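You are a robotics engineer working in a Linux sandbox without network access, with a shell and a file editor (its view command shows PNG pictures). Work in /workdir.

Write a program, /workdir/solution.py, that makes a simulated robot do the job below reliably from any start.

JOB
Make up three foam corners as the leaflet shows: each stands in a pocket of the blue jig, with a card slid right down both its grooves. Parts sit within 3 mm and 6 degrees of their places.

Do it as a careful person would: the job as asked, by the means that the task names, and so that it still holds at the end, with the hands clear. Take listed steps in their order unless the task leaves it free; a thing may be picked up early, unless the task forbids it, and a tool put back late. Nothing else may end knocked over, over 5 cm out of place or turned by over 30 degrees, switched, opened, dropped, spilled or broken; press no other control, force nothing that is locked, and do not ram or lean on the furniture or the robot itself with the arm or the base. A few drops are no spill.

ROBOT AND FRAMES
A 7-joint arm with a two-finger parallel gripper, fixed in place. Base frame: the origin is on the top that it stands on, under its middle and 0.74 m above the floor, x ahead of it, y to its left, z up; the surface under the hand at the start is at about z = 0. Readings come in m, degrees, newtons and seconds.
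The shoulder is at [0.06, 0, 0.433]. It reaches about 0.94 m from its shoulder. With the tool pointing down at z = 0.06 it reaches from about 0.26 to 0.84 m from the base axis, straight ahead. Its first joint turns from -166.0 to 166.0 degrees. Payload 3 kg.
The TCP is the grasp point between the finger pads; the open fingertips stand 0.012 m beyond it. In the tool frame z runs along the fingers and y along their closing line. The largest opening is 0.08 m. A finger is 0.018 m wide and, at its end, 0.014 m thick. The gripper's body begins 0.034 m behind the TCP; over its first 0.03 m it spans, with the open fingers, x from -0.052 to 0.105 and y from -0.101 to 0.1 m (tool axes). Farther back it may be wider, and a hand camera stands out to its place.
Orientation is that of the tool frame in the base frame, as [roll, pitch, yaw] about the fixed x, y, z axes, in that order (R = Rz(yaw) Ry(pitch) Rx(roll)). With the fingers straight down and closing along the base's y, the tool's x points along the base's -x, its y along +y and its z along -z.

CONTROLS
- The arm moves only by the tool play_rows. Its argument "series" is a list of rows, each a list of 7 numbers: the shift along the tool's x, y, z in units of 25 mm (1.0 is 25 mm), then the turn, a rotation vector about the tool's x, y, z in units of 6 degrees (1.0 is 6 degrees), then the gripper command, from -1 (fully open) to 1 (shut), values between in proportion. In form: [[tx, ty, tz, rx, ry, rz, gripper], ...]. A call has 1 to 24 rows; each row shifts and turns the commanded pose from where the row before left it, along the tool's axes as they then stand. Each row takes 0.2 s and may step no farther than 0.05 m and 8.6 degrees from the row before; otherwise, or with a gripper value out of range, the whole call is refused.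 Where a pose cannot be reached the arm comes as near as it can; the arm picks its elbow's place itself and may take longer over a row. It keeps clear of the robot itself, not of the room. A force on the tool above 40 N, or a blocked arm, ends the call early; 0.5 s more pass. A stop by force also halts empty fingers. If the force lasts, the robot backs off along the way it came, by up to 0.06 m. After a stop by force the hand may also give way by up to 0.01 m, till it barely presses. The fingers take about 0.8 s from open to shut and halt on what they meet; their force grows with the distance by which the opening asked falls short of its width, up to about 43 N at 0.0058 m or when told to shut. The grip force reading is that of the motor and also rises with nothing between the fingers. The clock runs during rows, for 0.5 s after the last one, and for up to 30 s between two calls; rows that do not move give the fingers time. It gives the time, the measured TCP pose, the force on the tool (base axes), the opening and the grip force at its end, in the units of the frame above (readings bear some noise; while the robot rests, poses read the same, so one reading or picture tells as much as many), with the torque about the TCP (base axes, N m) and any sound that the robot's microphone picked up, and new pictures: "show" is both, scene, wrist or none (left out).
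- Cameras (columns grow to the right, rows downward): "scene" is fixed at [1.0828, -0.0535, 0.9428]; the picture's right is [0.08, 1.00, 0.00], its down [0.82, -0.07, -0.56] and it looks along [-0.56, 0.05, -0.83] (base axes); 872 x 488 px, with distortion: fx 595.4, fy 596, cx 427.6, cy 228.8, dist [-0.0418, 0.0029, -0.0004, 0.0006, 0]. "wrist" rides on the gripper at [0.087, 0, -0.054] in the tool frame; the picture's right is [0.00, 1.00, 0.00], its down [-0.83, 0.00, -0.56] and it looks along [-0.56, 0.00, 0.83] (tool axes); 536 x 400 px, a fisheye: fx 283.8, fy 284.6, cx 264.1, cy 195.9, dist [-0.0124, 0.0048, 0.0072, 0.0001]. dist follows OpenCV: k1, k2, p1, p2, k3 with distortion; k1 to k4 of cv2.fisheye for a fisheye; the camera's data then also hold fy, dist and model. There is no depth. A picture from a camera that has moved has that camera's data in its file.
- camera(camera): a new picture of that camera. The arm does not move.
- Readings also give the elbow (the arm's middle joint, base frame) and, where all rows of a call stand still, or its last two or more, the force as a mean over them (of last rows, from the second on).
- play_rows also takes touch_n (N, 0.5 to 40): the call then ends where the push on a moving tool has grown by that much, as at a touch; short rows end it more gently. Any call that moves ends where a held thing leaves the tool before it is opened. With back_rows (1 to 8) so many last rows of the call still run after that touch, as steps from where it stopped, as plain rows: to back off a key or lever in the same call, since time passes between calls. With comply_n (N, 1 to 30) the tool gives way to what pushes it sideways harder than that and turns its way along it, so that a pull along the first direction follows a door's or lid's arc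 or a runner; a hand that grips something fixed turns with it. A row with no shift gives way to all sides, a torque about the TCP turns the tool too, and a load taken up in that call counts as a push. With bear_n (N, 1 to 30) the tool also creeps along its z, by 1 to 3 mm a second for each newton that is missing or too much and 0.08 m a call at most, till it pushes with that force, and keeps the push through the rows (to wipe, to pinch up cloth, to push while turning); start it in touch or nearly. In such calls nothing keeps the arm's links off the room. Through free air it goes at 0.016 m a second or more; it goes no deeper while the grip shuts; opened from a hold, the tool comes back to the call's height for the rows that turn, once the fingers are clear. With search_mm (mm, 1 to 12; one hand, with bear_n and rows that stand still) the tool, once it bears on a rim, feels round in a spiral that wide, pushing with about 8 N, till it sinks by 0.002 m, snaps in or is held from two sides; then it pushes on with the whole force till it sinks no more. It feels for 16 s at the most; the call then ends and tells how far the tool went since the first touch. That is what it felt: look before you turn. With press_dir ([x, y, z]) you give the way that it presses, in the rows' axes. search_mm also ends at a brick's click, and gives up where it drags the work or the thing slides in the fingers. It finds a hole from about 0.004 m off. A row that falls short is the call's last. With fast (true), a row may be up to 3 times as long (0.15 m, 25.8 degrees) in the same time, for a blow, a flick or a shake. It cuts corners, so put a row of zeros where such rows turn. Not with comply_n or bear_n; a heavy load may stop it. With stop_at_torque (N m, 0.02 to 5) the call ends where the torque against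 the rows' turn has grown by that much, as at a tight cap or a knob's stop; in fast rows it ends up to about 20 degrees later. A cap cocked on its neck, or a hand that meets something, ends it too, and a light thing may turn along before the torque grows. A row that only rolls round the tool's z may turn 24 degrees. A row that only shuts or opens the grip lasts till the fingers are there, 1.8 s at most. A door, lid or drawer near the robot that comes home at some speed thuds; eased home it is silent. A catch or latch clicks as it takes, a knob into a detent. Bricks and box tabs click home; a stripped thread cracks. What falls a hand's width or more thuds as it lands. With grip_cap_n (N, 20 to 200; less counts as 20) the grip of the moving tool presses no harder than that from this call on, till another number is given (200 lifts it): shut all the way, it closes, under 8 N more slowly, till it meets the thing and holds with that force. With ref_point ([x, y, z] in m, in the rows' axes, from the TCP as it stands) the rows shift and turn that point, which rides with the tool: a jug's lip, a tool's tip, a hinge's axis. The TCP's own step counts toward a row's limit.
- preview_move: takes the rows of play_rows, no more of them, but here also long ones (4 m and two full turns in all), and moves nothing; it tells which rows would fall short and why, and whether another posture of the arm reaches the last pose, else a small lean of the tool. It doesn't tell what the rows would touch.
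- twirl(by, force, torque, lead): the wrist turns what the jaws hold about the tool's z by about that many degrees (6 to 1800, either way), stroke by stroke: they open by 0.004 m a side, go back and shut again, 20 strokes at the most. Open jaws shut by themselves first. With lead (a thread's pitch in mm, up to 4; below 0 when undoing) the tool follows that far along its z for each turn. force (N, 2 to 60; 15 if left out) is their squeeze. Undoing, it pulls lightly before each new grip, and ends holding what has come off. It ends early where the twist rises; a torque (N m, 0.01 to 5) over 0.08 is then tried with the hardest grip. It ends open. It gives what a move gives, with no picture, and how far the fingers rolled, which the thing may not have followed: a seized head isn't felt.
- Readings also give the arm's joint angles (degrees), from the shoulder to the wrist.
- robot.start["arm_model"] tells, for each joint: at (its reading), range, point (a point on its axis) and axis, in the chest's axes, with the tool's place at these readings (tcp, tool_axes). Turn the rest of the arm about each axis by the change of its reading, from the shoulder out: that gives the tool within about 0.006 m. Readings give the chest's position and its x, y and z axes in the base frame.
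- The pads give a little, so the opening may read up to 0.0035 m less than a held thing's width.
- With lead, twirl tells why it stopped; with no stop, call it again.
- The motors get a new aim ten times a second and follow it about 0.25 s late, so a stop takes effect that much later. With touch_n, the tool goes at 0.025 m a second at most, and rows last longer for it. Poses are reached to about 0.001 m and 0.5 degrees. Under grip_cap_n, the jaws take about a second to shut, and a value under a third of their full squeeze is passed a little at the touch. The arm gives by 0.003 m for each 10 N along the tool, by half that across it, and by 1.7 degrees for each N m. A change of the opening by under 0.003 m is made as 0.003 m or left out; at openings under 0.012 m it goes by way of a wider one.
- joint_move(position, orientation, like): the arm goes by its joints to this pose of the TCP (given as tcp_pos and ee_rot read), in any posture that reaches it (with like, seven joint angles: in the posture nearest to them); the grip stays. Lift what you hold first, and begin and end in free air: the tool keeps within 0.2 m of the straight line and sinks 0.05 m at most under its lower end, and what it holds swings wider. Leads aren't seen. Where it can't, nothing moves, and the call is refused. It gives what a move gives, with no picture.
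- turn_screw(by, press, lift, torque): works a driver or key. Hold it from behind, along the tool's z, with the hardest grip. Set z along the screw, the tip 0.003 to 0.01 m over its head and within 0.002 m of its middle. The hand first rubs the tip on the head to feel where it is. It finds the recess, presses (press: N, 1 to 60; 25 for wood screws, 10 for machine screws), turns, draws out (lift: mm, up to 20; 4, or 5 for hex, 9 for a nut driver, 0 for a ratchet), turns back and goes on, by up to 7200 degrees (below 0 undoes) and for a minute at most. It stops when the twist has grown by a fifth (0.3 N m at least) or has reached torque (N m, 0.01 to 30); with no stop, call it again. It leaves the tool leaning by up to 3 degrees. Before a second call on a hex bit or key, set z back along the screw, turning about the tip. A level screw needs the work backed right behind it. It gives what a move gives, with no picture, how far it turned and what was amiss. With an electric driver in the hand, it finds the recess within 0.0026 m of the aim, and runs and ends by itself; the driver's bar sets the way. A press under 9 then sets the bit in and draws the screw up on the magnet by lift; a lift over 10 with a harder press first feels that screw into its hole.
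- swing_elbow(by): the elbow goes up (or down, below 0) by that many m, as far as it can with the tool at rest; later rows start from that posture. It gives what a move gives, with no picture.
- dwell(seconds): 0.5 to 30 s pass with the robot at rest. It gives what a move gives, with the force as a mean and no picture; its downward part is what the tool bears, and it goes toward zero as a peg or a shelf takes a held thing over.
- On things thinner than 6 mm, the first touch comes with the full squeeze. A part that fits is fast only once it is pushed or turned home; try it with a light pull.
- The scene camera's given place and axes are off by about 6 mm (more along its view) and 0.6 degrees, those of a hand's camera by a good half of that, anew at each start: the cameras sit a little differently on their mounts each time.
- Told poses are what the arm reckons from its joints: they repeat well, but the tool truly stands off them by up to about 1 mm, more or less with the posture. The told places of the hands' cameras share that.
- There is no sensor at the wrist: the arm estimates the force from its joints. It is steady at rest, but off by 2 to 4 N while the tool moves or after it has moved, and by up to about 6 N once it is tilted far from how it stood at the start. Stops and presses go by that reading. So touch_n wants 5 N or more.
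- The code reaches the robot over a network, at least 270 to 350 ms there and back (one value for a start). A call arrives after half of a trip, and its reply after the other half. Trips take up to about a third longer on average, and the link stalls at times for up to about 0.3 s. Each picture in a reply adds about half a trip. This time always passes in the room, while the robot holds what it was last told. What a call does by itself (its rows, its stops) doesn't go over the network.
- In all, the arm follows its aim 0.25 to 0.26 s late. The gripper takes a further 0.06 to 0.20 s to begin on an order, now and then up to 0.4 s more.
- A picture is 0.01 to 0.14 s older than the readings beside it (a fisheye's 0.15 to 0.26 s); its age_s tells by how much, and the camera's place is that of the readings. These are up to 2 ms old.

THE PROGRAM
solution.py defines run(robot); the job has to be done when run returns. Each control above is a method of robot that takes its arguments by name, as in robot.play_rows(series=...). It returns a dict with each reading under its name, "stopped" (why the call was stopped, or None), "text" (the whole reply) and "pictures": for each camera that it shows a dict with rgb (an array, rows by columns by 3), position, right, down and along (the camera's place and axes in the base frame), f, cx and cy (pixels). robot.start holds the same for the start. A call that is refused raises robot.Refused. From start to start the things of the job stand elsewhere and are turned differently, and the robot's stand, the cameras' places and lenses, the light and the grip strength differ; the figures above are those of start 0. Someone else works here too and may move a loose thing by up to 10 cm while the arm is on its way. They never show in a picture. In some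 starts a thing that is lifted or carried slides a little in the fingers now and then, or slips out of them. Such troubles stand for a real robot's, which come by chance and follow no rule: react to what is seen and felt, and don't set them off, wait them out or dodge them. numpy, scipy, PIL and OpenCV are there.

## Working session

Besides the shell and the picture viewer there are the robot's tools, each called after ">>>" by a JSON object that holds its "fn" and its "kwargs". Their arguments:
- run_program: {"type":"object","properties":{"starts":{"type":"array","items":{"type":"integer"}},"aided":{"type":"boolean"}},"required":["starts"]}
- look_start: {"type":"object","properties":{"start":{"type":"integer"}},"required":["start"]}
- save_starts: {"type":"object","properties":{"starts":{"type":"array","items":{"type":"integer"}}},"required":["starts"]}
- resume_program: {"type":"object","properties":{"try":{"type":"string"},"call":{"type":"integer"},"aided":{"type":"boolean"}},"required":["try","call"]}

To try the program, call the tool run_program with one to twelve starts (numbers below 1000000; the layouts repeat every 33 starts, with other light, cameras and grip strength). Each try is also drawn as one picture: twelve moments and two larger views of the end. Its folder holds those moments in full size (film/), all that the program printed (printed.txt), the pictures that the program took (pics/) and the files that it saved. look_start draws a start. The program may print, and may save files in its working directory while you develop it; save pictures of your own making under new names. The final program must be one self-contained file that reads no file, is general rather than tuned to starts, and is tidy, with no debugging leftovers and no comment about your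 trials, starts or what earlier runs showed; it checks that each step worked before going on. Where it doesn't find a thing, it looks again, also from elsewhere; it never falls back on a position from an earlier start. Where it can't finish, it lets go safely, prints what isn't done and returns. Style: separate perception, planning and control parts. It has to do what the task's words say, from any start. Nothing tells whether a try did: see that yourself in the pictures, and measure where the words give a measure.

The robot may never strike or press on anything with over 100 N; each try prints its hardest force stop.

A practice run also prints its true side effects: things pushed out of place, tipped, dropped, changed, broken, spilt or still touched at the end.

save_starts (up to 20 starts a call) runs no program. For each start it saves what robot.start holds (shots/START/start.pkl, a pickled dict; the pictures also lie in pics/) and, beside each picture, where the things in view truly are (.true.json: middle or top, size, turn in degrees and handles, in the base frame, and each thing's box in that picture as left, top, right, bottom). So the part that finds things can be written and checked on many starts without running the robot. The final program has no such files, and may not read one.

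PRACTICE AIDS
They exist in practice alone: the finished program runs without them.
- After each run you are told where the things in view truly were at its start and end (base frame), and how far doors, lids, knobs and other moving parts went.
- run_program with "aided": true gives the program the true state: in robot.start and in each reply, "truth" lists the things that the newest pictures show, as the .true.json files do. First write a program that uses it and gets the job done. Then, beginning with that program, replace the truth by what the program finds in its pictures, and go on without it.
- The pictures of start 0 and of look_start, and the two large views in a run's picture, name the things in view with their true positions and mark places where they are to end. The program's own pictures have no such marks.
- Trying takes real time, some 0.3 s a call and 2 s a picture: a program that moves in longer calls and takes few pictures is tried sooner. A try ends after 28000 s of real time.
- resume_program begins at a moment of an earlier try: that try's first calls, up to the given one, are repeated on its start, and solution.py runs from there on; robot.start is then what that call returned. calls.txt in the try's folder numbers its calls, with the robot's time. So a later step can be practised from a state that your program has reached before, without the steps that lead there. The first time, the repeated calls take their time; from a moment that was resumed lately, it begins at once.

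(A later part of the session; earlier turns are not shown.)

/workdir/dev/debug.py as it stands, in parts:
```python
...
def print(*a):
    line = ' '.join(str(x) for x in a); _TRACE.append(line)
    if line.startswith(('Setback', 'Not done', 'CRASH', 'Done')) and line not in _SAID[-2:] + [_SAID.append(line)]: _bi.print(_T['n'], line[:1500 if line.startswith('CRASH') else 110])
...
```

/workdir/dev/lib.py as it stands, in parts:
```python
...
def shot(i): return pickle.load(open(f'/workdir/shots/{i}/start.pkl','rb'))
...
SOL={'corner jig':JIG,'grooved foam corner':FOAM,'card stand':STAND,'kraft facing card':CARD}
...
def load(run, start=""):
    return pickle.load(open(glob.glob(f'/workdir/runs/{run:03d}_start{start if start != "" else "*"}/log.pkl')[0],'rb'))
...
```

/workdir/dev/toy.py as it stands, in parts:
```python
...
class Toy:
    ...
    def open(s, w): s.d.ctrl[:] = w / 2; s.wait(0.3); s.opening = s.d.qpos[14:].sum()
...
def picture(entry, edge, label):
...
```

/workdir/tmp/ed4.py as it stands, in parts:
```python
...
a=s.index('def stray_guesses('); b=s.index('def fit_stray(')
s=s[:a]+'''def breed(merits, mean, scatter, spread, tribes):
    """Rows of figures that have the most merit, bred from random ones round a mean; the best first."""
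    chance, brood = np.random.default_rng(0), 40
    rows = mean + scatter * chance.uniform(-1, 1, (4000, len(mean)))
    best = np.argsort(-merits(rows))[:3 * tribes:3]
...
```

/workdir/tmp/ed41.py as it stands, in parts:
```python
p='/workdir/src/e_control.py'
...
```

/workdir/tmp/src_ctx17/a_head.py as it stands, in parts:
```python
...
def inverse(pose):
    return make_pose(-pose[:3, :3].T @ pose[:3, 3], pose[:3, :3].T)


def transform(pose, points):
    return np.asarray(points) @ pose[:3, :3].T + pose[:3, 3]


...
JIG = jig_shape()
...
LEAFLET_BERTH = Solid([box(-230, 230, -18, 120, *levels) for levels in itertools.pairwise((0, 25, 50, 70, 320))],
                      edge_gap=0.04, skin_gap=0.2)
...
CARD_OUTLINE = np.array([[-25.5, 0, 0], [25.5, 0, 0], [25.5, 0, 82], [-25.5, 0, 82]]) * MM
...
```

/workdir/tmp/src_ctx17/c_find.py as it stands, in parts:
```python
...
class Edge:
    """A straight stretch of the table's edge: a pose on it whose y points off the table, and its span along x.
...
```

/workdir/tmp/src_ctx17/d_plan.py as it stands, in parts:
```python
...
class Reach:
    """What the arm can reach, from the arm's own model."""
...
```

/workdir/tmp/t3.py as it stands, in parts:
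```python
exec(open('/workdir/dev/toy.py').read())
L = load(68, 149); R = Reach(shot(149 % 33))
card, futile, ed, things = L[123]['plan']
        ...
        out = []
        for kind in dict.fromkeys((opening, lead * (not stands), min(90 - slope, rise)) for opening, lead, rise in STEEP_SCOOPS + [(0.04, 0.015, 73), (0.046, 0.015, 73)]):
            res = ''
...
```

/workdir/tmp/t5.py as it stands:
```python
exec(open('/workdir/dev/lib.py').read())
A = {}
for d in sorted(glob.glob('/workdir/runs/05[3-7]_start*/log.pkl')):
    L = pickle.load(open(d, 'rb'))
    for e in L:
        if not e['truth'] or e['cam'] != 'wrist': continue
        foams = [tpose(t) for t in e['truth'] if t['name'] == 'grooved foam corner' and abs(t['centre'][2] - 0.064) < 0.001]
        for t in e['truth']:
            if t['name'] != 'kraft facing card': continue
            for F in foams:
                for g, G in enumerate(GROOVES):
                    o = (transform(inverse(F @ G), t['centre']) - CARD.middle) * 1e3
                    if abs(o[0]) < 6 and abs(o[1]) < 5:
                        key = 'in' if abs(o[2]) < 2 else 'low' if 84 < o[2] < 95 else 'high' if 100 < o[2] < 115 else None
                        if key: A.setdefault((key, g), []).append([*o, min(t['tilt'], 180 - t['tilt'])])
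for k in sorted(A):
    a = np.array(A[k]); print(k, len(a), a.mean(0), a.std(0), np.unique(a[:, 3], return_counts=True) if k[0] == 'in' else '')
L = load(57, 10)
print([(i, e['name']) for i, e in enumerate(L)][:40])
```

```bash
cd /workdir && ls runs/069_start5 runs/069_start5/film | head -40; ls dev tmp/*.png | tr '\n' ' '; sed -n 1,140p src/a_head.py
```

```text
runs/069_start5:
calls.txt
film
film.png
log.pkl
pics
printed.txt
solution.py
trace.txt

runs/069_start5/film:
00_0s.png
01_60s.png
02_99s.png
03_171s.png
04_276s.png
05_427s.png
06_587s.png
07_812s.png
08_1000s.png
09_1233s.png
10_1447s.png
11_1705s.png
tmp/a.png tmp/a125.png tmp/a149.png tmp/b.png tmp/ends58.png tmp/m0.png tmp/m1.png tmp/m2.png tmp/m3.png tmp/m4.png tmp/m5.png tmp/n0.png tmp/n1.png tmp/n2.png  dev: base.py build.sh cases.py colours.py debug.py ed10.py ed11.py ed17.py ed18.py ed19.py ed20.py ed21.py ed22.py ed23.py ev.sh exp1.py exp10.py exp11.py exp12.py exp2.py exp3.py exp4.py exp5.py exp6.py exp7.py exp7b.py exp8.py exp9.py fitgeo.py geo.py inject.py inject_aside.py lib.py lint.py loop.sh measure.py mont.py plinth.py plinth2.py rd.py reach.py show.py slides.py strips.py sub.py t1.py t18.py t2.py t3.py t4.py t5.py t6.py tcard.py tcard2.py tcase.py tcast.py tedge.py telbow.py tfind.py tflat.py theld.py theld2.py tkraft.py tkraft2.py tleaf.py tleaf2.py tloop.py tlow.py tmap.py tnip.py tnudge.py topen.py toy.py toyrun.py toysaid.py toyscoops.py toyshow.py toyside.py toysum.py tp.py tpale.py tpale2.py tplan.py tproud.py tr.sh tscoop.py tscoop2.py tseq.py tstray.py ttip.py ttumble.py twhite.py wb.py """Make up three foam corners: stand each in a pocket of the jig and slide a card down both its grooves.

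The parts of this file, each of which builds on those before it:
  Geometry     poses, and the shapes of the things and of the hand
  Perception   finds the things by fitting those shapes to the edges and colours in pictures
  Planning     works out grips, ways and places without moving the robot
  Control      moves the arm and takes pictures
  Tracking     looks about and keeps what is known of where the things are
  The job      its steps, each with a check of its outcome, and what to do after a setback

Lengths are in metres and angles in degrees. A pose is a 4 x 4 matrix, in the base frame unless said otherwise.
A thing or part is a pair (shape, pose). A foam corner is called "foam" in names, to tell it from a shape's corners.
"""
import contextlib
import heapq
import itertools

import cv2
import numpy as np
from scipy.ndimage import gaussian_filter
from scipy.optimize import least_squares
from scipy.spatial.transform import Rotation
from scipy.stats import siegelslopes

MM = 0.001
UP = np.array([0.0, 0.0, 1.0])


class Trouble(Exception):
    """A step of the job could not be done."""


class DeadEnd(Trouble):
    """A step of the job could not be done, and trying it again at once is of no use."""


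# ======================================================================================
# Geometry
# ======================================================================================

# ---- Poses ---------------------------------------------------------------------------

def turn(axis, degrees):
    return Rotation.from_rotvec(np.radians(degrees) * np.asarray(axis, float)).as_matrix()


def make_pose(position=(0, 0, 0), axes=np.eye(3)):
    pose = np.eye(4)
    pose[:3, :3], pose[:3, 3] = axes, position
    return pose


def level_pose(x, y, z, yaw=0.0):
    return make_pose((x, y, z), turn(UP, yaw))


def inverse(pose):
    return make_pose(-pose[:3, :3].T @ pose[:3, 3], pose[:3, :3].T)


def transform(pose, points):
    return np.asarray(points) @ pose[:3, :3].T + pose[:3, 3]


def turn_about(point, axis, degrees):
    return make_pose(point, turn(axis, degrees)) @ make_pose(-point)


def shifted(pose, offset):
    return make_pose(pose[:3, 3] + offset, pose[:3, :3])


def backed_off(tool, distance):
    return tool @ make_pose((0, 0, -distance))


def at_height(pose, height):
    return shifted(pose, (height - pose[2, 3]) * UP)


def step_pose(step):
    """The pose of a step [x, y, z, rotation vector in degrees]."""
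    return make_pose(step[:3], Rotation.from_rotvec(step[3:], degrees=True).as_matrix())


def step_between(first, second):
    """The step, in the axes of the first pose, that leads to the second."""
    change = inverse(first) @ second
    return np.r_[change[:3, 3], Rotation.from_matrix(change[:3, :3]).as_rotvec(degrees=True)]


def apart(first, second):
    """Distance and angle between two poses."""
    step = step_between(first, second)
    return np.linalg.norm(step[:3]), np.linalg.norm(step[3:])


def yaw_of(pose):
    return np.degrees(np.arctan2(pose[1, 0] - pose[0, 1], pose[0, 0] + pose[1, 1]))


def angle_between(first, second):
    return np.degrees(np.arctan2(np.linalg.norm(np.cross(first, second)), np.dot(first, second)))


def tilt_of(pose):
    return angle_between(pose[:3, 2], UP)


def lean_of(tool):
    return angle_between(tool[:3, 2], -UP)


def unit(vectors):
    return vectors / np.linalg.norm(vectors, axis=-1, keepdims=True)


def levelled(pose):
    """The level pose on the table under a pose."""
    return level_pose(*pose[:2, 3], 0, yaw_of(pose))


def around(pose, radius):
    """A square area of the table: its least and its greatest x and y."""
    return pose[:2, 3] + np.array([[-radius], [radius]])


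def hull_of(points):
    """The outline, seen from above, round some points."""
    return cv2.convexHull(np.float32(points)[:, :2].copy())[:, 0]


def depth_within(points, position):
    """How far, seen from above, a position lies within the outline round some points (below 0 outside)."""
    return cv2.pointPolygonTest(hull_of(points), position[:2].tolist(), True)


# ---- Shapes --------------------------------------------------------------------------

FAR = 0.04  # gaps wider than this aren't told apart
```

View /workdir/start0/pics/000_scene.png

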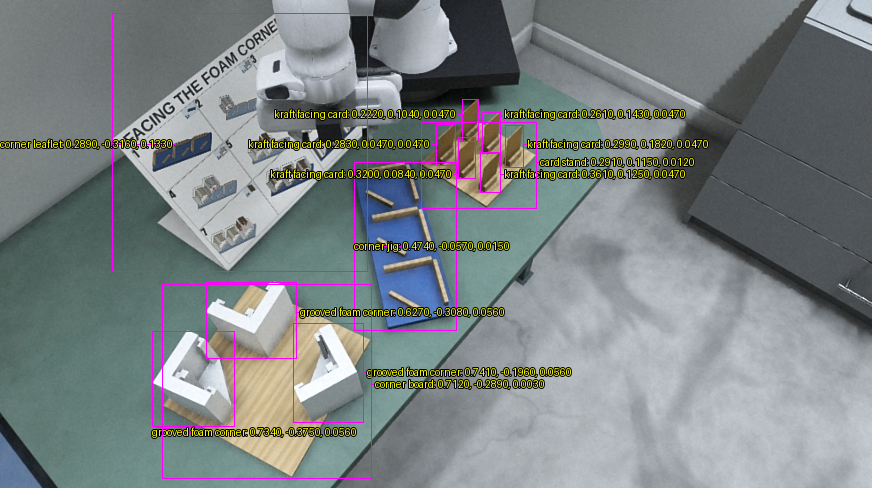

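```bash
cd /workdir && cat > tmp/t4.py <<'E'
exec(open('/workdir/dev/toy.py').read())
L = load(69, 5); R = Reach(shot(5))
plans = [(i, e['plan']) for i, e in enumerate(L) if 'plan' in e]
i, (card, futile, ed, things) = [p for p in plans if p[0] == 46][0]
edge = Edge.__new__(Edge); edge.__dict__.update(ed); things = [(SOL.get(n, LEAFLET_BERTH), p) for n, p in things]
jig = [p for s, p in things if s is JIG][0]
print(transform(inverse(jig) @ card, CARD_OUTLINE) * 1e3)
for o, lo, hi in JIG.prisms[-3:]: print((o * 1e3).round().tolist(), lo, hi)
ZOOM = 2; a = picture(('see', card, None, things), edge, str(i))
ims = [cv2.resize(a, (400, 400))] + [cv2.resize(L[k]['pic']['rgb'][:, :, ::-1], (536, 400)) for k in (44, 45, 46)]
cv2.imwrite('/workdir/tmp/a.png', np.hstack(ims))
print([t for t in L[46]['truth'] if 'card' in t['name']][:7])
E
python3 tmp/t4.py; sed -n 140,358p src/a_head.py | grep -n "JIG\|POCKET\|FENCE\|FINGER\|CARD" | head -40
```

```text
[[152.17 -16.08  28.54]
 [152.3   34.78  24.75]
 [ 70.82  34.31  15.54]
 [ 70.69 -16.55  19.32]]
[[62.0, -44.0], [69.0, -44.0], [69.0, 43.0], [62.0, 43.0]] 0.014 0.03
[[70.0, 44.0], [157.0, 44.0], [157.0, 51.0], [70.0, 51.0]] 0.014 0.03
[[116.0, -46.0], [159.0, -3.0], [154.0, 2.0], [111.0, -41.0]] 0.014 0.026000000000000002
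[{'name': 'kraft facing card', 'centre': [0.357, 0.391, 0.021], 'size': [0.051, 0.002, 0.082], 'yaw': -113.0, 'tilt': 84, 'foot_top_z': [0.014, 0.029]}, {'name': 'kraft facing card', 'centre': [0.592, 0.321, 0.073], 'size': [0.051, 0.002, 0.082], 'yaw': 68.0, 'tilt': 0, 'foot_top_z': [0.032, 0.114]}, {'name': 'kraft facing card', 'centre': [0.217, 0.283, 0.047], 'size': [0.051, 0.002, 0.082], 'yaw': -180.0, 'tilt': 2, 'foot_top_z': [0.006, 0.088]}, {'name': 'kraft facing card', 'centre': [0.548, 0.302, 0.073], 'size': [0.051, 0.002, 0.082], 'yaw': 158.0, 'tilt': 0, 'foot_top_z': [0.032, 0.114]}, {'name': 'kraft facing card', 'centre': [0.133, 0.335, 0.047], 'size': [0.051, 0.002, 0.082], 'yaw': -180.0, 'tilt': 2, 'foot_top_z': [0.006, 0.088]}, {'name': 'kraft facing card', 'centre': [0.133, 0.28, 0.047], 'size': [0.051, 0.002, 0.082], 'yaw': -180.0, 'tilt': 2, 'foot_top_z': [0.006, 0.088]}, {'name': 'card stand', 'centre': [0.175, 0.337, 0.012], 'size': [0.17, 0.17, 0.024], 'yaw': -180.0, 'tilt': 0, 'foot_top_z': [0.0, 0.024]}]
139:JIG = jig_shape()
141:CARD = Solid([box(-25.5, 25.5, -1, 1, 0, 82)], ["kraft"])
145:FINGERS = {side: finger_shape(side) for side in (-1, 1)}
151:FINGERTIP = 12 * MM  # how far the fingers reach beyond the grasp point
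153:FOAM_HEIGHT, CARD_HEIGHT, CARD_WIDTH = 100 * MM, 82 * MM, 51 * MM
159:CARD_OUTLINE = np.array([[-25.5, 0, 0], [25.5, 0, 0], [25.5, 0, 82], [-25.5, 0, 82]]) * MM
164:POCKETS = [level_pose((x + 3.1) * MM, -3.1 * MM, 14 * MM) for x in (-113, 0, 113)]
176:    return [(CARD, stand @ SLOTS[i]) for i in slots]
181:    fingers = [(finger, tool @ make_pose((0, side * opening / 2, 0))) for side, finger in FINGERS.items()]
191:    return [thing for thing in things if thing[0] not in (JIG, STAND)]
218:    return level_pose(*transform(card, CARD.middle)[:2], 0, np.degrees(np.arctan2(-card[0, 2], card[1, 2])))
```

View /workdir/tmp/a.png

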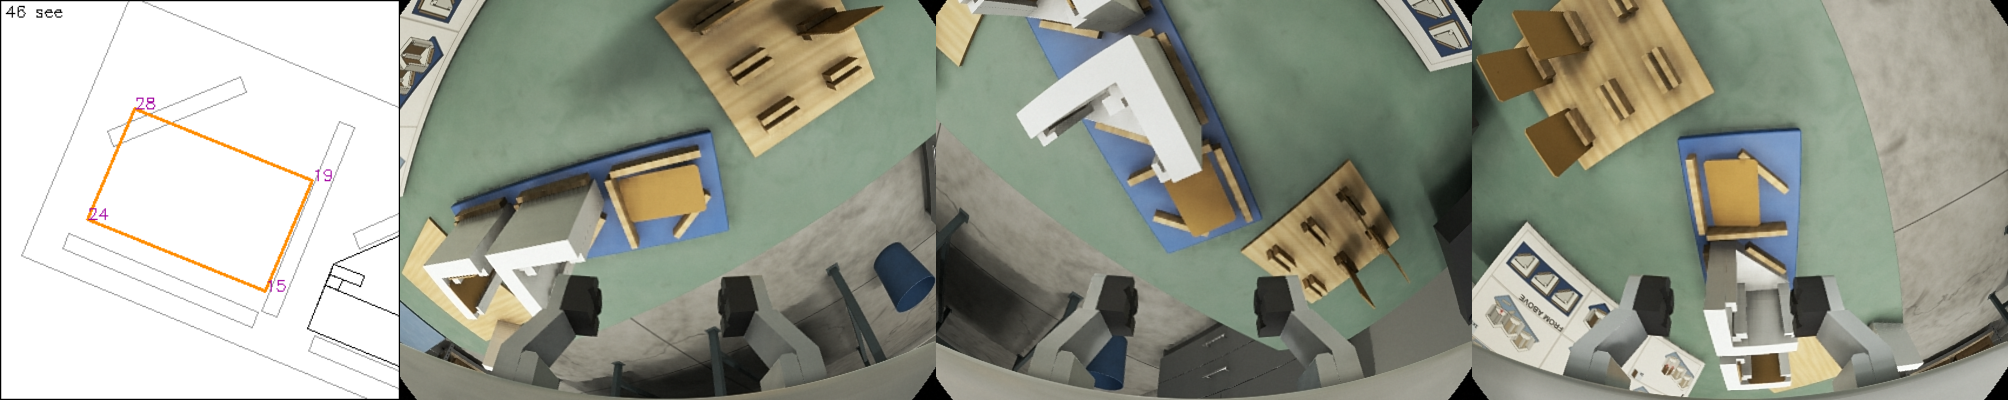

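```bash
cd /workdir && sed -e 's/load(68, 149); R = Reach(shot(149 % 33))/load(69, 5); R = Reach(shot(5))/; s/L\[123\]/L[46]/; s/STEEP_SCOOPS + \[/FLAT_SCOOPS[:4:3] + STEEP_SCOOPS + [/' tmp/t3.py > tmp/t5.py; python3 tmp/t5.py | sed -n 14,30p | cut -c1-260; sed -n '/^def finger_shape/,/^JIG = /p' src/a_head.py; sed -n '/^FINGERS/,/^# =====/p' src/a_head.py
```

```text
0 slope -6 1/30: -G-10 RG-10 | 1/45: -G-10 RG-10 | 5/45: -G-10 RG-10 | 11/45: -G-10 RG-10 | 5/52: -G-10 RG-10 | 11/52: -G-10 RG-10 | 5/60: -G-10 RG-10 | 11/60: -G-10 RG-10 | 5/68: ---10 R--10 | 11/68: -G-10 RG-10 | 15/73: -G-10 RG-10 | 15/73: -G-10 RG-10
4 slope 6 1/30: RG-7 RG-7 | 1/45: RG-7 RG-7 | 5/45: RG-7 RG-7 | 11/45: RG-3 RG-5 | 5/52: RG-7 -G-7 | 11/52: RG-3 -G-4 | 5/60: RG-6 -G-7 | 11/60: RG-3 -G-3 | 5/68: R--5 ---7 | 11/68: RG-3 -G-6 | 15/73: RG-3 -G-6 | 15/73: RG-3 -G-7
4 slope -6 1/30: -G-10 RG-10 | 1/45: -G-10 RG-10 | 5/45: -G-10 RG-10 | 11/45: -G-10 RG-10 | 5/52: -G-10 RG-10 | 11/52: -G-10 RG-10 | 5/60: -G-10 RG-10 | 11/60: -G-10 RG-10 | 5/68: ---10 R--10 | 11/68: -G-10 RG-10 | 15/73: -G-10 RG-10 | 15/73: -G-10 RG-10
5 slope 6 1/30: RG-7 RG-7 | 1/45: RG-7 RG-7 | 5/45: RG-7 RG-7 | 11/45: RG-5 RG-3 | 5/52: RG-7 RG-7 | 11/52: RG-4 RG-3 | 5/60: RG-7 -G-6 | 11/60: RG-3 -G-3 | 5/68: R--7 ---5 | 11/68: RG-6 -G-3 | 15/73: RG-6 -G-3 | 15/73: RG-7 -G-3
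5 slope -6 1/30: -G-10 RG-10 | 1/45: -G-10 RG-10 | 5/45: -G-10 RG-10 | 11/45: -G-10 RG-10 | 5/52: -G-10 RG-10 | 11/52: -G-10 RG-10 | 5/60: -G-10 RG-10 | 11/60: -G-10 RG-10 | 5/68: ---10 R--10 | 11/68: -G-10 RG-10 | 15/73: -G-10 RG-10 | 15/73: -G-10 RG-10
6 slope 4 1/30: RG-7 RG-7 | 1/45: RG-7 RG-7 | 5/45: RG-7 RG-7 | 11/45: RG-7 RG-7 | 5/52: RG-7 RG-7 | 11/52: RG-6 RG-6 | 5/60: RG-7 RG-7 | 11/60: RG-5 RG-5 | 5/68: R--7 R--7 | 11/68: RG-4 RG-4 | 15/73: RG-3 RG-3 | 15/73: RG-3 RG-3
6 slope -4 1/30: -G-7 -G-7 | 1/45: -G-7 -G-7 | 5/45: -G-7 -G-7 | 11/45: -G-7 -G-7 | 5/52: -G-7 -G-7 | 11/52: -G-7 -G-7 | 5/60: -G-7 -G-7 | 11/60: -G-7 -G-7 | 5/68: ---7 ---7 | 11/68: -G-7 -G-7 | 15/73: RG-5 RG-5 | 15/73: RG-5 RG-5
7 slope 4 1/30: RG-7 RG-7 | 1/45: RG-7 RG-7 | 5/45: RG-7 RG-7 | 11/45: RG-7 RG-5 | 5/52: RG-7 RG-7 | 11/52: RG-7 RG-5 | 5/60: RG-7 RG-7 | 11/60: RG-6 RG-4 | 5/68: R--7 R--7 | 11/68: RG-5 RG-3 | 15/73: RG-0 RG-3 | 15/73: RG-0 RG-3
7 slope -4 1/30: -G-7 -G-7 | 1/45: -G-7 -G-7 | 5/45: -G-7 -G-7 | 11/45: -G-7 -G-7 | 5/52: -G-7 -G-7 | 11/52: -G-7 -G-7 | 5/60: -G-7 -G-7 | 11/60: -G-7 -G-7 | 5/68: ---7 ---7 | 11/68: -G-7 -G-7 | 15/73: RG-3 RG-6 | 15/73: RG-3 RG-6
8 slope 4 1/30: RG-7 RG-7 | 1/45: RG-7 RG-7 | 5/45: RG-7 RG-7 | 11/45: RG-5 RG-7 | 5/52: RG-7 RG-7 | 11/52: RG-5 RG-7 | 5/60: RG-7 RG-7 | 11/60: RG-4 RG-6 | 5/68: R--7 R--7 | 11/68: RG-3 RG-5 | 15/73: RG-3 RG-0 | 15/73: RG-3 RG-0
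8 slope -4 1/30: -G-7 -G-7 | 1/45: -G-7 -G-7 | 5/45: -G-7 -G-7 | 11/45: -G-7 -G-7 | 5/52: -G-7 -G-7 | 11/52: -G-7 -G-7 | 5/60: -G-7 -G-7 | 11/60: -G-7 -G-7 | 5/68: ---7 ---7 | 11/68: -G-7 -G-7 | 15/73: RG-6 RG-3 | 15/73: RG-6 RG-3
9 slope 4 1/30: RG-7 RG-7 | 1/45: RG-7 RG-7 | 5/45: RG-7 RG-7 | 11/45: RG-7 RG-4 | 5/52: RG-7 RG-7 | 11/52: RG-7 RG-3 | 5/60: RG-7 RG-7 | 11/60: RG-7 RG-3 | 5/68: R--7 R--7 | 11/68: RG-6 RG-3 | 15/73: RG-3 RG-3 | 15/73: RG-3 RG-3
9 slope -4 1/30: -G-7 -G-7 | 1/45: -G-7 -G-7 | 5/45: -G-7 -G-7 | 11/45: -G-7 -G-7 | 5/52: -G-7 -G-7 | 11/52: -G-7 -G-7 | 5/60: -G-7 -G-7 | 11/60: -G-7 -G-7 | 5/68: ---7 ---7 | 11/68: -G-6 -G-7 | 15/73: RG-3 RG-7 | 15/73: RG-3 RG-7
10 slope 4 1/30: RG-7 RG-7 | 1/45: RG-7 RG-7 | 5/45: RG-7 RG-7 | 11/45: RG-4 RG-7 | 5/52: RG-7 RG-7 | 11/52: RG-3 RG-7 | 5/60: RG-7 RG-7 | 11/60: RG-3 RG-7 | 5/68: R--7 R--7 | 11/68: RG-3 RG-6 | 15/73: RG-3 RG-3 | 15/73: RG-3 RG-3
10 slope -4 1/30: -G-7 -G-7 | 1/45: -G-7 -G-7 | 5/45: -G-7 -G-7 | 11/45: -G-7 -G-7 | 5/52: -G-7 -G-7 | 11/52: -G-7 -G-7 | 5/60: -G-7 -G-7 | 11/60: -G-7 -G-7 | 5/68: ---7 ---7 | 11/68: -G-7 -G-6 | 15/73: RG-7 RG-3 | 15/73: RG-7 RG-3
def finger_shape(side):
    """One finger in the tool's frame, with the jaws shut."""
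    return Solid([box(-9, 9, 0, side * 14, -10, 12), box(-10, 10, side * 4, side * 20, -20, -10),
                  box(-11, 11, side * 8, side * 27, -36, -20)], edge_gap=5 * MM)


FOAM = foam_shape()
JIG = jig_shape()
FINGERS = {side: finger_shape(side) for side in (-1, 1)}
PALM = Solid([box(-21, 21, -101, 101, -60, -34), box(-32, 32, -103, 103, -125, -60)], edge_gap=8 * MM)
HAND_FITTINGS = Solid([box(-52, -20, -20, 20, -95, -50), box(72, 116, -20, 20, -90, -42),
                       box(30, 75, -10, 10, -112, -62), box(-55, 55, -55, 55, -270, -125)], edge_gap=8 * MM)
ROBOT_BODY = [(Solid([box(-150, 150, -220, 220, 0, 106)], edge_gap=0.2, skin_gap=0.2), np.eye(4))]

FINGERTIP = 12 * MM  # how far the fingers reach beyond the grasp point
RAIL_HEIGHT = 18 * MM
FOAM_HEIGHT, CARD_HEIGHT, CARD_WIDTH = 100 * MM, 82 * MM, 51 * MM
WALL, WALL_AND_LIP = 20 * MM, 29.5 * MM  # a wall's thickness, and the same at its end
LIP_BEGINS = 76 * MM  # from the apex along a wall
APEX_FOOT = np.array([-45, 45, 0]) * MM
APEX = unit(APEX_FOOT)
WALL_WAYS = np.array([[1.0, 0, 0], [0, -1.0, 0]])
CARD_OUTLINE = np.array([[-25.5, 0, 0], [25.5, 0, 0], [25.5, 0, 82], [-25.5, 0, 82]]) * MM
LEAFLET_LEAN = turn([1, 0, 0], -30)
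WORKSPACE = np.array([[-0.25, -0.85], [1.1, 0.85]])

# Where a corner stands in the jig's frame, and a card in a corner's and in the stand's frame.
POCKETS = [level_pose((x + 3.1) * MM, -3.1 * MM, 14 * MM) for x in (-113, 0, 113)]
GROOVES = [level_pose(12 * MM, 22.6 * MM, 18 * MM), level_pose(-22.6 * MM, -12 * MM, 18 * MM, 90)]
SLOTS = [level_pose(x * MM, y * MM, 6 * MM) for x, y in itertools.product((-42, 42), (-55, 0, 55))]


# ---- Shapes at poses -----------------------------------------------------------------

def placed(pose, parts):
    return [(solid, pose @ place) for solid, place in parts]


def cards_in(stand, slots):
    return [(CARD, stand @ SLOTS[i]) for i in slots]


def hand_parts(tool, opening):
    """The parts of the hand that its camera can see."""
    fingers = [(finger, tool @ make_pose((0, side * opening / 2, 0))) for side, finger in FINGERS.items()]
    return [(PALM, tool), *fingers]


def whole_hand(tool, opening):
    return hand_parts(tool, opening) + [(HAND_FITTINGS, tool)]


def tall(things):
    """The things that reach higher than a carried corner's underside."""
    return [thing for thing in things if thing[0] not in (JIG, STAND)]


def points_of(parts):
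    return np.vstack([transform(pose, points) for solid, pose in parts for points in (solid.edge_points, solid.skin)])


def gap_from(points, things):
    return min([solid.nearest(transform(inverse(pose), points)) for solid, pose in things], default=FAR)


def gap(parts, things):
    """The least gap between some parts and some things, both lists of (shape, pose)."""
    return gap_from(points_of(parts), things)


def lowest(solid, pose):
    return transform(pose, solid.corners)[:, 2].min()


def clearance(parts, things):
    """The least gap between some parts and the things or the table."""
    return min(gap(parts, things), *(lowest(*part) - 6 * MM for part in parts))


def footing(card):
    """A level pose on the table under a card's middle, with its y along the card."""
    return level_pose(*transform(card, CARD.middle)[:2], 0, np.degrees(np.arctan2(-card[0, 2], card[1, 2])))
```

```bash
cd /workdir && grep -l "bear_n\|drag" dev/*.py runs/*/solution.py | tr '\n' ' ' | cut -c1-900; echo; for f in dev/exp7.py dev/exp8.py dev/exp9.py dev/exp10.py; do echo "== $f"; head -c 1500 $f; done
```

```text
dev/ed17.py dev/exp11.py runs/020_start2/solution.py runs/021_start2/solution.py runs/022_start2/solution.py runs/023_start2/solution.py runs/024_start2/solution.py runs/025_start2/solution.py runs/026_start2/solution.py runs/027_start2/solution.py runs/028_start2/solution.py runs/029_start1/solution.py runs/029_start14/solution.py runs/029_start15/solution.py runs/029_start4/solution.py runs/029_start5/solution.py runs/029_start8/solution.py runs/030_start18/solution.py runs/030_start19/solution.py runs/030_start20/solution.py runs/030_start21/solution.py runs/030_start22/solution.py runs/030_start29/solution.py runs/031_start18/solution.py runs/031_start19/solution.py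 runs/031_start20/solution.py runs/031_start21/solution.py runs/031_start22/solution.py runs/031_start23/solution.py runs/031_start24/solution.py runs/031_start29/solution.py runs/032_start18/solution.py runs/032_start21/s

== dev/exp7.py

# ---- set a corner down tumbled, then let the job go on
import zlib as _zl
_MODES = 'DB'
def _tumble(job, mode, rng):
    arm, world, reach = job.arm, job.world, job.reach
    job.pick_corner(world.seat(len(world.seated)))
    wall = 0 if abs((inverse(job.in_hand)[:3, 3] - APEX_FOOT) @ WALL_WAYS[0]) > 0.03 else 1
    axis, angle, final = (np.cross(APEX, UP), 72, 90) if mode == 'D' else (np.cross(WALL_WAYS[wall], UP), 58, 90)
    pts = np.array([p[:2, 3] for p in [world.jig, *world.vacated[:1], *world.loose]])
    for _ in range(3000):
        w = rng.dirichlet(np.ones(len(pts)) * 0.7); x, y = w @ pts + rng.normal(0, 0.05, 2); yaw = rng.uniform(-180, 180)
        f = level_pose(x, y, 0.06, yaw) @ make_pose(axes=turn(axis, angle)) @ make_pose(-FOAM.middle)
        tool = job.tool_for(f)
        low = min(lowest(FOAM, f), points_of(whole_hand(tool, 0.06))[:, 2].min())
        f, tool = (shifted(p, (0.011 - low) * UP) for p in (f, tool))
        if (reach.allows([tool], 0.03, 30) and reach.radius(tool) > 0.42 and gap([(FOAM, f)], world.things()) > 0.02
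                and gap(whole_hand(tool, 0.07), world.things()) > 0.01 and gap(whole_hand(backed_off(tool, 0.06), 0.07), world.things()) > 0.01
                and world.edge.inside(f) > 0.09 and arm.reaches(tool)): break
    else: raise Trouble('no place for the experiment')
    arm.travel(at_height(tool, 0.2), 0.27); arm.move(tool, stride=0.02)
    arm.open(0.066); job.held = None; arm.move(backed_off(arm.aim, 0.06), stride=0.0== dev/exp8.py

def _run(robot):
    job = Job(robot); world, arm, reach = job.world, job.arm, job.reach
    rng = np.random.default_rng(_zl.crc32(robot.start['pictures']['scene']['rgb'].tobytes()))
    job.scout.survey(); _tumble(job, 'D', rng)
    for force, depth in ((25, 0.02), (200, 0.03)):
        foam = job.scout.find_astray(FOAM, world.lost_at[FOAM][-1])
        tools = [foam @ make_pose(APEX_FOOT + 0.047 * UP - APEX * (depth - 0.012), np.c_[s * UP, np.cross(-APEX, s * UP), -APEX]) for s in (1, -1)]
        tool = max(tools, key=reach.roll_spare)
        arm.open(2 * depth + 0.01); arm.travel(backed_off(tool, 0.04)); arm.feel(tool); arm.pinch(force)
        print('Done pinched', arm.opening, arm.reply['ft_force'], arm.reply['grasp_force'])
        try:
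            arm.move(shifted(arm.aim, 0.02 * UP), stride=0.005); print('Done lifted', arm.opening)
            job.eyes.scene(); job.eyes.wrist(); print('Done', [(x['centre'], x['tilt']) for x in _T['truth'] if 'foam' in x['name'] and x['tilt'] > 20], arm.opening)
            robot.dwell(seconds=5); job.eyes.wrist(); print('Done', [(x['centre'], x['tilt']) for x in _T['truth'] if 'foam' in x['name'] and x['tilt'] > 20], arm.opening)
            arm.feel(tool)
        except Trouble as t: print('Done', t)
        arm.open(0.08); job.withdraw()
== dev/exp9.py

import pickle
def run(robot):
    start = pickle.load(open('/workdir/shots/24/start.pkl', 'rb'))
    reach = Reach(start)
    arm = Arm(robot, reach, [])
    arm.asked_opening = 0.0
    goal = make_pose((0.3023, 0.3196, 0.138), Rotation.from_euler('xyz', [179.8, 0.5, 10.9], degrees=True).as_matrix())
    poses = reach.path(arm.aim, goal, 25 * MM)
    print(len(poses))
    for i in range(0, len(poses), 3):
        arm._play(poses[i:i + 3], show='wrist')
        print(np.round(arm.tool[:3, 3] * 1e3), arm.reply['ft_force'], arm.opening, [(np.round(np.array(t['centre']) * 1e3).tolist(), t['tilt']) for t in arm.reply['truth'] if 'foam' in t['name'] and t['centre'][2] > 0.07])
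== dev/exp10.py

# ---- try the nips on each corner
def _run(robot):
    job = Job(robot); world = job.world
    job.scout.survey()
    per = len(NIPS) // 4
    for k, (a, b) in enumerate(((3 * per, 4 * per), (3 * per + 36, 4 * per), (2 * per + 12, 3 * per))):
        try:
            foams = job.scout.standing_corners()
            for foam in foams[::-1]:
                nip = job.first_fitting(NIPS[a:b], foam)
                if nip: break
            else: print('Done no nip'); continue
            print('Done nip', k, nip.skew, _pp(foam), 'spare %.0f' % (job.reach.spare(foam @ nip.tool) * 1e3))
            job.tug_corner(foam, nip)
            f = job.scout.find_astray(FOAM, foam)
            print('Done after', f is not None and _pp(f))
        except Trouble as t: print('Setback', t); job.withdraw()
    job.withdraw()
```

```bash
cd /workdir && for f in dev/exp{1,2,3,4,5,6,11,12}.py; do echo "== $f: $(grep -m2 '^#\|"""' $f | tr '\n' ' ' | cut -c1-200) $(grep -c bear_n $f)"; done; grep -n "drag\|bear_n" dev/exp11.py dev/ed17.py runs/020_start2/solution.py runs/028_start2/solution.py runs/031_start18/solution.py | cut -c1-220 | head -20; grep -l "bear_n" runs/*/solution.py | tr '\n' ' '; cat src/e_control.py
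```

```text
== dev/exp1.py:  0
== dev/exp2.py:  0
== dev/exp3.py:  0
== dev/exp4.py:  0
== dev/exp5.py:  0
== dev/exp6.py:  0
== dev/exp11.py:  1
== dev/exp12.py:  0
dev/exp11.py:20:                stop = arm._play([arm.aim] * 2 + arm.reach.path(arm.aim, goal, 4 * MM), bear_n=amount)
dev/ed17.py:173:between(p, '    def drag(self, goal):', '    def reaches(self, goal):', '''    def slide(self, way):
dev/ed17.py:179:between(p, '    def press_and_drag(self, start, goal, opening):', '    # ---- Corners', '''    def nudge(self, way, opening):
dev/ed17.py:196:            place = shifted(card, (self.press_and_drag if nudge[2] else self.shove)(*nudge))
dev/ed17.py:211:sub('/workdir/dev/debug.py', '''out and '%s %s > %s' % ('drag' if out[2] else 'shove', (out[0][:3, 3] * 1e3).round(), (out[1][:2, 3] * 1e3).round())''',
runs/020_start2/solution.py:1825:        print('Done drag',arm._play(reach.path(arm.aim,goal,4*MM,3),bear_n=force),arm.reply['ft_force'],arm.reply['text'][-300:])
runs/028_start2/solution.py:1121:    """Where fingertips can press on a card to drag and twist it: the tool at the start and end, and the opening."""
runs/028_start2/solution.py:1137:def plan_drag(reach, card, edge, things):
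runs/028_start2/solution.py:1138:    """The next drag that brings a lying card towards a place where its end juts over the table's edge."""
runs/028_start2/solution.py:1253:    def drag(self, goal):
runs/028_start2/solution.py:1257:            self._play([at_height(pose, self.aim[2, 3]) for pose in poses[first:first + ROWS_A_CALL]], bear_n=TOUCH)
runs/028_start2/solution.py:1798:            if drag := plan_drag(self.reach, card, world.edge, things):
runs/028_start2/solution.py:1799:                start, goal, opening = drag
runs/028_start2/solution.py:1803:                arm.drag(goal)
runs/028_start2/solution.py:2018:_timed('plan_drag'); _timed('plan_shove')
runs/031_start18/solution.py:1181:    """Where fingertips can press on a card to drag and twist it: the tool at the start and end, and the opening."""
runs/031_start18/solution.py:1197:def plan_drag(reach, card, edge, things):
runs/031_start18/solution.py:1198:    """The next drag that brings a lying card towards a place where its end juts over the table's edge."""
runs/031_start18/solution.py:1316:    def drag(self, goal):
runs/031_start18/solution.py:1320:            self._play([at_height(pose, self.aim[2, 3]) for pose in poses[first:first + ROWS_A_CALL]], bear_n=TOUCH)
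runs/020_start2/solution.py runs/021_start2/solution.py runs/022_start2/solution.py runs/023_start2/solution.py runs/024_start2/solution.py runs/025_start2/solution.py runs/026_start2/solution.py runs/027_start2/solution.py runs/028_start2/solution.py runs/029_start1/solution.py runs/029_start14/solution.py runs/029_start15/solution.py runs/029_start4/solution.py runs/029_start5/solution.py runs/029_start8/solution.py runs/030_start18/solution.py runs/030_start19/solution.py runs/030_start20/solution.py runs/030_start21/solution.py runs/030_start22/solution.py runs/030_start29/solution.py runs/031_start18/solution.py runs/031_start19/solution.py runs/031_start20/solution.py runs/031_start21/solution.py runs/031_start22/solution.py runs/031_start23/solution.py runs/031_start24/solution.py runs/031_start29/solution.py runs/032_start18/solution.py runs/032_start21/solution.py runs/032_start25/solution.py runs/033_start18/solution.py runs/034_start18/solution.py runs/034_start25/solution.py runs/034_start27/solution.py runs/034_start30/solution.py runs/035_start18/solution.py runs/035_start19/solution.py runs/035_start20/solution.py runs/035_start21/solution.py runs/035_start22/solution.py runs/035_start23/solution.py runs/036_start18/solution.py runs/037_start24/solution.py runs/037_start25/solution.py runs/037_start27/solution.py runs/037_start28/solution.py runs/037_start29/solution.py runs/037_start30/solution.py runs/037_start31/solution.py runs/037_start32/solution.py runs/037_start36/solution.py runs/038_start24/solution.py runs/039_start23/solution.py runs/039_start24/solution.py runs/039_start27/solution.py runs/039_start29/solution.py runs/039_start30/solution.py runs/040_start19/solution.py runs/040_start21/solution.py runs/040_start23/solution.py runs/040_start27/solution.py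 runs/041_start24/solution.py runs/041_start27/solution.py runs/042_start1/solution.py runs/042_start18/solution.py runs/042_start22/solution.py runs/042_start9/solution.py runs/043_start1/solution.py runs/043_start18/solution.py runs/043_start9/solution.py runs/044_start22/solution.py runs/044_start9/solution.py runs/045_start11/solution.py runs/045_start14/solution.py runs/045_start17/solution.py runs/045_start2/solution.py runs/045_start5/solution.py runs/045_start8/solution.py runs/046_start17/solution.py runs/047_start17/solution.py 
# ======================================================================================
# Control
# ======================================================================================

ROW_SHIFT, ROW_TURN, ROWS_A_CALL, FULL_OPENING = 25 * MM, 6.0, 24, 80 * MM
FOAM_SQUEEZE, CARD_SQUEEZE, TOUCH = 25, 200, 8  # newtons; 200 leaves the grip without a cap


class Arm:
    """Moves the tool through poses and keeps the newest readings."""

    def __init__(self, robot, reach, obstacles):
        self.robot, self.reach, self.obstacles = robot, reach, obstacles
        self._read(robot.start)
        self.aim, self.asked_opening = self.tool, self.opening

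    def _read(self, reply):
        self.reply, self.opening = reply, reply["gripper_width"]
        self.tool = make_pose(reply["tcp_pos"], Rotation.from_euler("xyz", reply["ee_rot"], degrees=True).as_matrix())

    def _call(self, control, **arguments):
        try:
            return control(**arguments)
        except self.robot.Refused as refusal:
            raise Trouble(f"the robot refused a call ({refusal})") from None

    def _rows(self, poses):
        grip = float(np.clip(1 - 2 * self.asked_opening / FULL_OPENING, -1, 1))
        return [[*(step[:3] / ROW_SHIFT).tolist(), *(step[3:] / ROW_TURN).tolist(), grip]
                for step in map(step_between, [self.aim] + poses, poses)]

    def _play(self, poses, **options):
        """Play rows through the poses; gives why that ended early, or None."""
        for first in range(0, len(poses), ROWS_A_CALL):
            part = poses[first:first + ROWS_A_CALL]
            self._read(self._call(self.robot.play_rows, series=self._rows(part), **options))
            distance, angle = apart(part[-1], self.tool)
            if self.reply["stopped"] or distance > 12 * MM or angle > 4 or "out of reach" in self.reply["text"]:
                self.aim = self.tool
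                return self.reply["stopped"] or "the arm fell short"
            self.aim = part[-1] @ step_pose(0.3 * step_between(part[-1], self.tool))
        return None

    def move(self, *goals, stride=40 * MM):
        """Go through the poses on straight lines, with a short halt at each."""
        poses = []
        for start, goal in zip((self.aim,) + goals, goals):
            distance, angle = apart(start, goal)
            if distance > 0.05 * MM or angle > 0.05:
                poses += poses[-1:] + self.reach.path(start, goal, stride)
        stop = self._play(poses)
        if stop:
            raise Trouble(stop)

    def travel(self, goal, height=TRAVEL_HEIGHT):
        """Up to a height that clears the things, across, and down to the goal."""
        above, over = plan_crossing(self.reach, self.aim, goal, height, self.obstacles)
        if self.reach.radius(self.aim) < INNER_RADIUS or self._wound():
            self.move(above)
            self.raise_elbow()
            if self._wound():
                self.straighten()
            above = self.aim
        self.move(above, over, goal)
        self.raise_elbow()

    def feel(self, goal, stride=4 * MM, touch=TOUCH):
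        """Creep to a pose; gives how far short of it something stops the tool twice over."""
        short = np.inf
        while True:
            start = self.aim
            stop = self._play(self.reach.path(start, goal, stride), touch_n=touch)
            before, short = short, apart(self.tool, goal)[0]
            if not stop or short < 1.5 * MM or before - short < 2 * MM:
                return short
            self._play([shifted(self.aim, 3 * MM * unit(start[:3, 3] - goal[:3, 3]))])

    def creep(self, way):
        """Go slowly through poses that lie close together, till something resists; gives whether nothing did."""
        return not self._play(way, touch_n=1.5 * TOUCH)

    def reaches(self, goal):
        """Whether the arm could travel to a pose."""
        over = self.reach.kept_out(at_height(goal, TRAVEL_HEIGHT))
        rows = self._rows(self.reach.path(self.aim, over, 0.2, 30) + [goal])
        return "would fall short" not in self._call(self.robot.preview_move, series=rows)["text"]

    def _wound(self):
        """Whether the upper arm or the forearm has rolled far round, as they do near the robot's body."""
        _, _, upper_arm, _, forearm = self.reply["joint angles"][:5]
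        return abs(upper_arm) > 60 or abs(forearm) > 90

    def raise_elbow(self):
        """Swing the elbow back up where it has sunk to one side."""
        _, shoulder, upper_arm = self.reply["joint angles"][:3]
        if abs(upper_arm) > 20 and abs(shoulder) > 5:
            self._read(self._call(self.robot.swing_elbow, by=0.3))

    def straighten(self):
        """Go by the joints to the plain posture, high over the table."""
        pose = self.reach.upright_place(self.aim)
        with contextlib.suppress(Trouble):
            self.move(pose)
        with contextlib.suppress(Trouble):
            self.raise_elbow()
        angles = Rotation.from_matrix(pose[:3, :3]).as_euler("xyz", degrees=True)
        with contextlib.suppress(self.robot.Refused):
            self._read(self.robot.joint_move(position=pose[:3, 3].tolist(), orientation=angles.tolist(),
                                             like=self.reach.plain_posture(pose).tolist()))
        self.aim = self.tool

    def open(self, width):
        if width != self.asked_opening:
            self.asked_opening = width
            self._play([self.aim] * 2)

    def pinch(self, force):
        self.asked_opening = 0.0
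        self._play([self.aim] * 2, grip_cap_n=force)

    def picture(self, camera):
        self._play([self.aim], show=camera)
        return self.reply["pictures"][camera]


class Eyes:
    """Takes pictures, and learns how the hand's camera sits and how it tints them."""

    def __init__(self, arm, start):
        wrist, scene = start["pictures"]["wrist"], start["pictures"]["scene"]
        self.arm = arm
        self.mount, self.mount_error = inverse(arm.tool) @ camera_pose(wrist), None
        self.wrist_casts, self.scene_cast = [colour_cast(wrist["rgb"])], colour_cast(scene["rgb"])

    def wrist(self):
        picture = self.arm.picture("wrist")
        self.wrist_casts.append(colour_cast(picture["rgb"]))
        tool = make_pose(self.arm.tool[:3, 3], camera_pose(picture)[:3, :3] @ self.mount[:3, :3].T)
        cast = np.median(self.wrist_casts, axis=0)
        return View(picture, cast, tool @ self.mount, self.mount_error, tool, self.arm.opening)

    def scene(self):
        picture = self.arm.picture("scene")
        return View(picture, self.scene_cast, camera_pose(picture), tool=self.arm.tool, opening=self.arm.opening)

    def calibrate(self, views, sightings):
        """Learn the mount's error from views of the jig from several sides; gives the jig's pose."""
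        jig, self.mount_error = fit_mount(views, sightings)
        return jig
```

```bash
cd /workdir && cat dev/exp11.py; for d in $(grep -l "amount" runs/*/solution.py | xargs -n1 dirname); do echo == $d; grep -h "Done" $d/printed.txt | cut -c1-200 | head -14; done | head -60; grep -h "Done" runs/020_start2/printed.txt | cut -c1-160 | head
```

```text
class _R(Reach):
    def __init__(s): s.__dict__.update(_RD)
def run(robot):
    arm = Arm(robot, _R(), [])
    arm.asked_opening = 0.008
    def card():
        arm._play([arm.aim], show='scene')
        c = min((t for t in arm.reply['truth'] if 'card' in t['name'] and 'stand' not in t['name']), key=lambda t: t['centre'][2])
        return np.array(c['centre']) * 1e3, c['yaw']
    home = arm.aim.copy()
    for opening, mode, amount in [(8, 'bear', 8), (8, 'bear', 4), (8, 'pos', 1.0), (8, 'pos', 2.0), (0, 'pos', 1.0), (30, 'pos', 1.0), (30, 'bear', 5)]:
        arm.open(opening * MM)
        for way in ((0, 1), (0, -1), (1, 0), (-1, 0)):
            arm.move(at_height(arm.aim, 0.02))
            arm.feel(at_height(arm.aim, 0.005), 3 * MM)
            z0 = arm.tool[2, 3]
            goal = shifted(arm.aim, np.r_[way, 0] * 0.035)
            if mode == 'bear':
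                stop = arm._play([arm.aim] * 2 + arm.reach.path(arm.aim, goal, 4 * MM), bear_n=amount)
            else:
                arm._play([at_height(arm.aim, z0 - amount * MM)] * 2); f0 = arm.reply['ft_force']
                stop = arm._play(arm.reach.path(arm.aim, at_height(goal, arm.aim[2, 3]), 4 * MM))
            print(opening, mode, amount, way, 'z0 %.1f' % (z0 * 1e3), np.round(arm.tool[:3, 3] * 1e3, 1), arm.reply['ft_force'], (stop or '')[:20])
            if stop and way == (0, 1) and opening == 8 and amount == 8: print(arm.reply['text'][:900])
            arm.aim = arm.tool
        arm.move(at_height(arm.aim, 0.02))
        c = card(); print('   card', c)
        arm.move(make_pose([*(c[0][:2] * MM), 0.02], home[:3, :3]))
== runs/046_start17
== runs/047_start17
```

```bash
cd /workdir && head -c 2600 runs/046_start17/printed.txt; echo ......; head -c 1500 runs/047_start17/printed.txt; grep -h "drag" runs/02[1-4]_start2/printed.txt | cut -c1-200 | head -12
```

```text
Traceback (most recent call last):
  File "solution.py", line 2440, in run
    arm.move(at_height(arm.aim, 0.02))
    ~~~~~~~~^^^^^^^^^^^^^^^^^^^^^^^^^^
  File "solution.py", line 1526, in move
    raise Trouble(stop)
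<run_path>.Trouble: stopped in row 5: the force on the tool passed its limit at 40 N (the readings are from after the stop); the commanded pose is now the measured one
......
8 bear 8 (0, 1) z0 13.8 [216.7 497.5  13.7] [1.0, -4.1, 7.4] 
8 bear 8 (0, -1) z0 13.9 [217.  465.2  13.7] [-0.4, 5.2, 6.3] 
8 bear 8 (1, 0) z0 13.7 [251.1 463.7  13.6] [-3.4, 0.8, 7.2] 
8 bear 8 (-1, 0) z0 13.9 [219.2 463.5  13.5] [3.9, -1.1, 8.8] 
   card (array([216., 468.,   1.]), -180.0)
8 bear 4 (0, 1) z0 13.8 [214.4 502.4  13.8] [1.3, -1.4, 2.1] 
8 bear 4 (0, -1) z0 13.9 [214.8 468.4  13.9] [0.2, 3.1, 4.2] 
8 bear 4 (1, 0) z0 14.1 [250.3 467.8  13.7] [-1.2, -0.4, 4.3] 
8 bear 4 (-1, 0) z0 13.8 [215.1 468.4  13.9] [1.2, 2.0, -0.8] stopped in row 11: t
   card (array([213., 472.,   1.]), 179.0)
8 pos 1.0 (0, 1) z0 13.8 [212.9 507.6  13.8] [0.6, -2.0, 3.2] 
8 pos 1.0 (0, -1) z0 13.7 [212.4 472.5  13.9] [0.4, 3.6, 1.3] 
8 pos 1.0 (1, 0) z0 14.0 [248.3 472.3  13.5] [-1.7, 0.6, 1.5] 
8 pos 1.0 (-1, 0) z0 13.8 [212.4 472.7  13.8] [3.9, 0.6, 1.1] 
   card (array([222., 473.,   1.]), 179.0)
8 pos 2.0 (0, 1) z0 14.0 [222.  507.6  13.7] [0.6, -3.6, 5.1] 
8 pos 2.0 (0, -1) z0 13.8 [222.  473.8  13.7] [-0.2, 4.6, 1.4] 
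8 pos 2.0 (1, 0) z0 13.8 [256.4 473.3  13.9] [-2.2, 0.5, 4.6] 
8 pos 2.0 (-1, 0) z0 14.1 [222.3 473.9  13.7] [2.7, 2.0, 3.1] 
   card (array([223., 477.,   1.]), 179.0)
0 pos 1.0 (0, 1) z0 13.9 [222.5 511.5  13.8] [1.4, -0.6, 2.2] 
0 pos 1.0 (0, -1) z0 14.1 [223.  476.5  13.9] [0.9, 3.7, 0.9] 
0 pos 1.0 (1, 0) z0 13.7 [258.1 477.   13.8] [-1.2, 2.0, 1.2] 
0 pos 1.0 (-1, 0) z0 13.7 [222.7 476.4  13.6] [2.4, -0.7, 3.5] 
   card (array([220., 475.,   1.]), 178.0)
30 pos41 Done drag None [3.7, 1.6, 5.3] 
53 Done drag None [-2.5, 1.0, 13.1] r_width: 0.0164
35 Done drag z 13.7 None [0.8, 4.9, 7.6]
42 Done drag z 13.8 None [-0.3, 1.6, 6.5]
50 Done drag z 12.3 None [0.3, -0.8, 3.1]
57 Done drag z 13.6 None [-4.2, 1.4, 7.9]
64 Done drag z 12.3 None [2.0, 1.1, 4.1]
71 Done drag z 13.7 None [0.9, -3.2, 8.4]
77 Done drag z 13.7 None [0.4, -2.8, 7.9]
    arm.drag(goal)
  File "solution.py", line 1260, in drag
```

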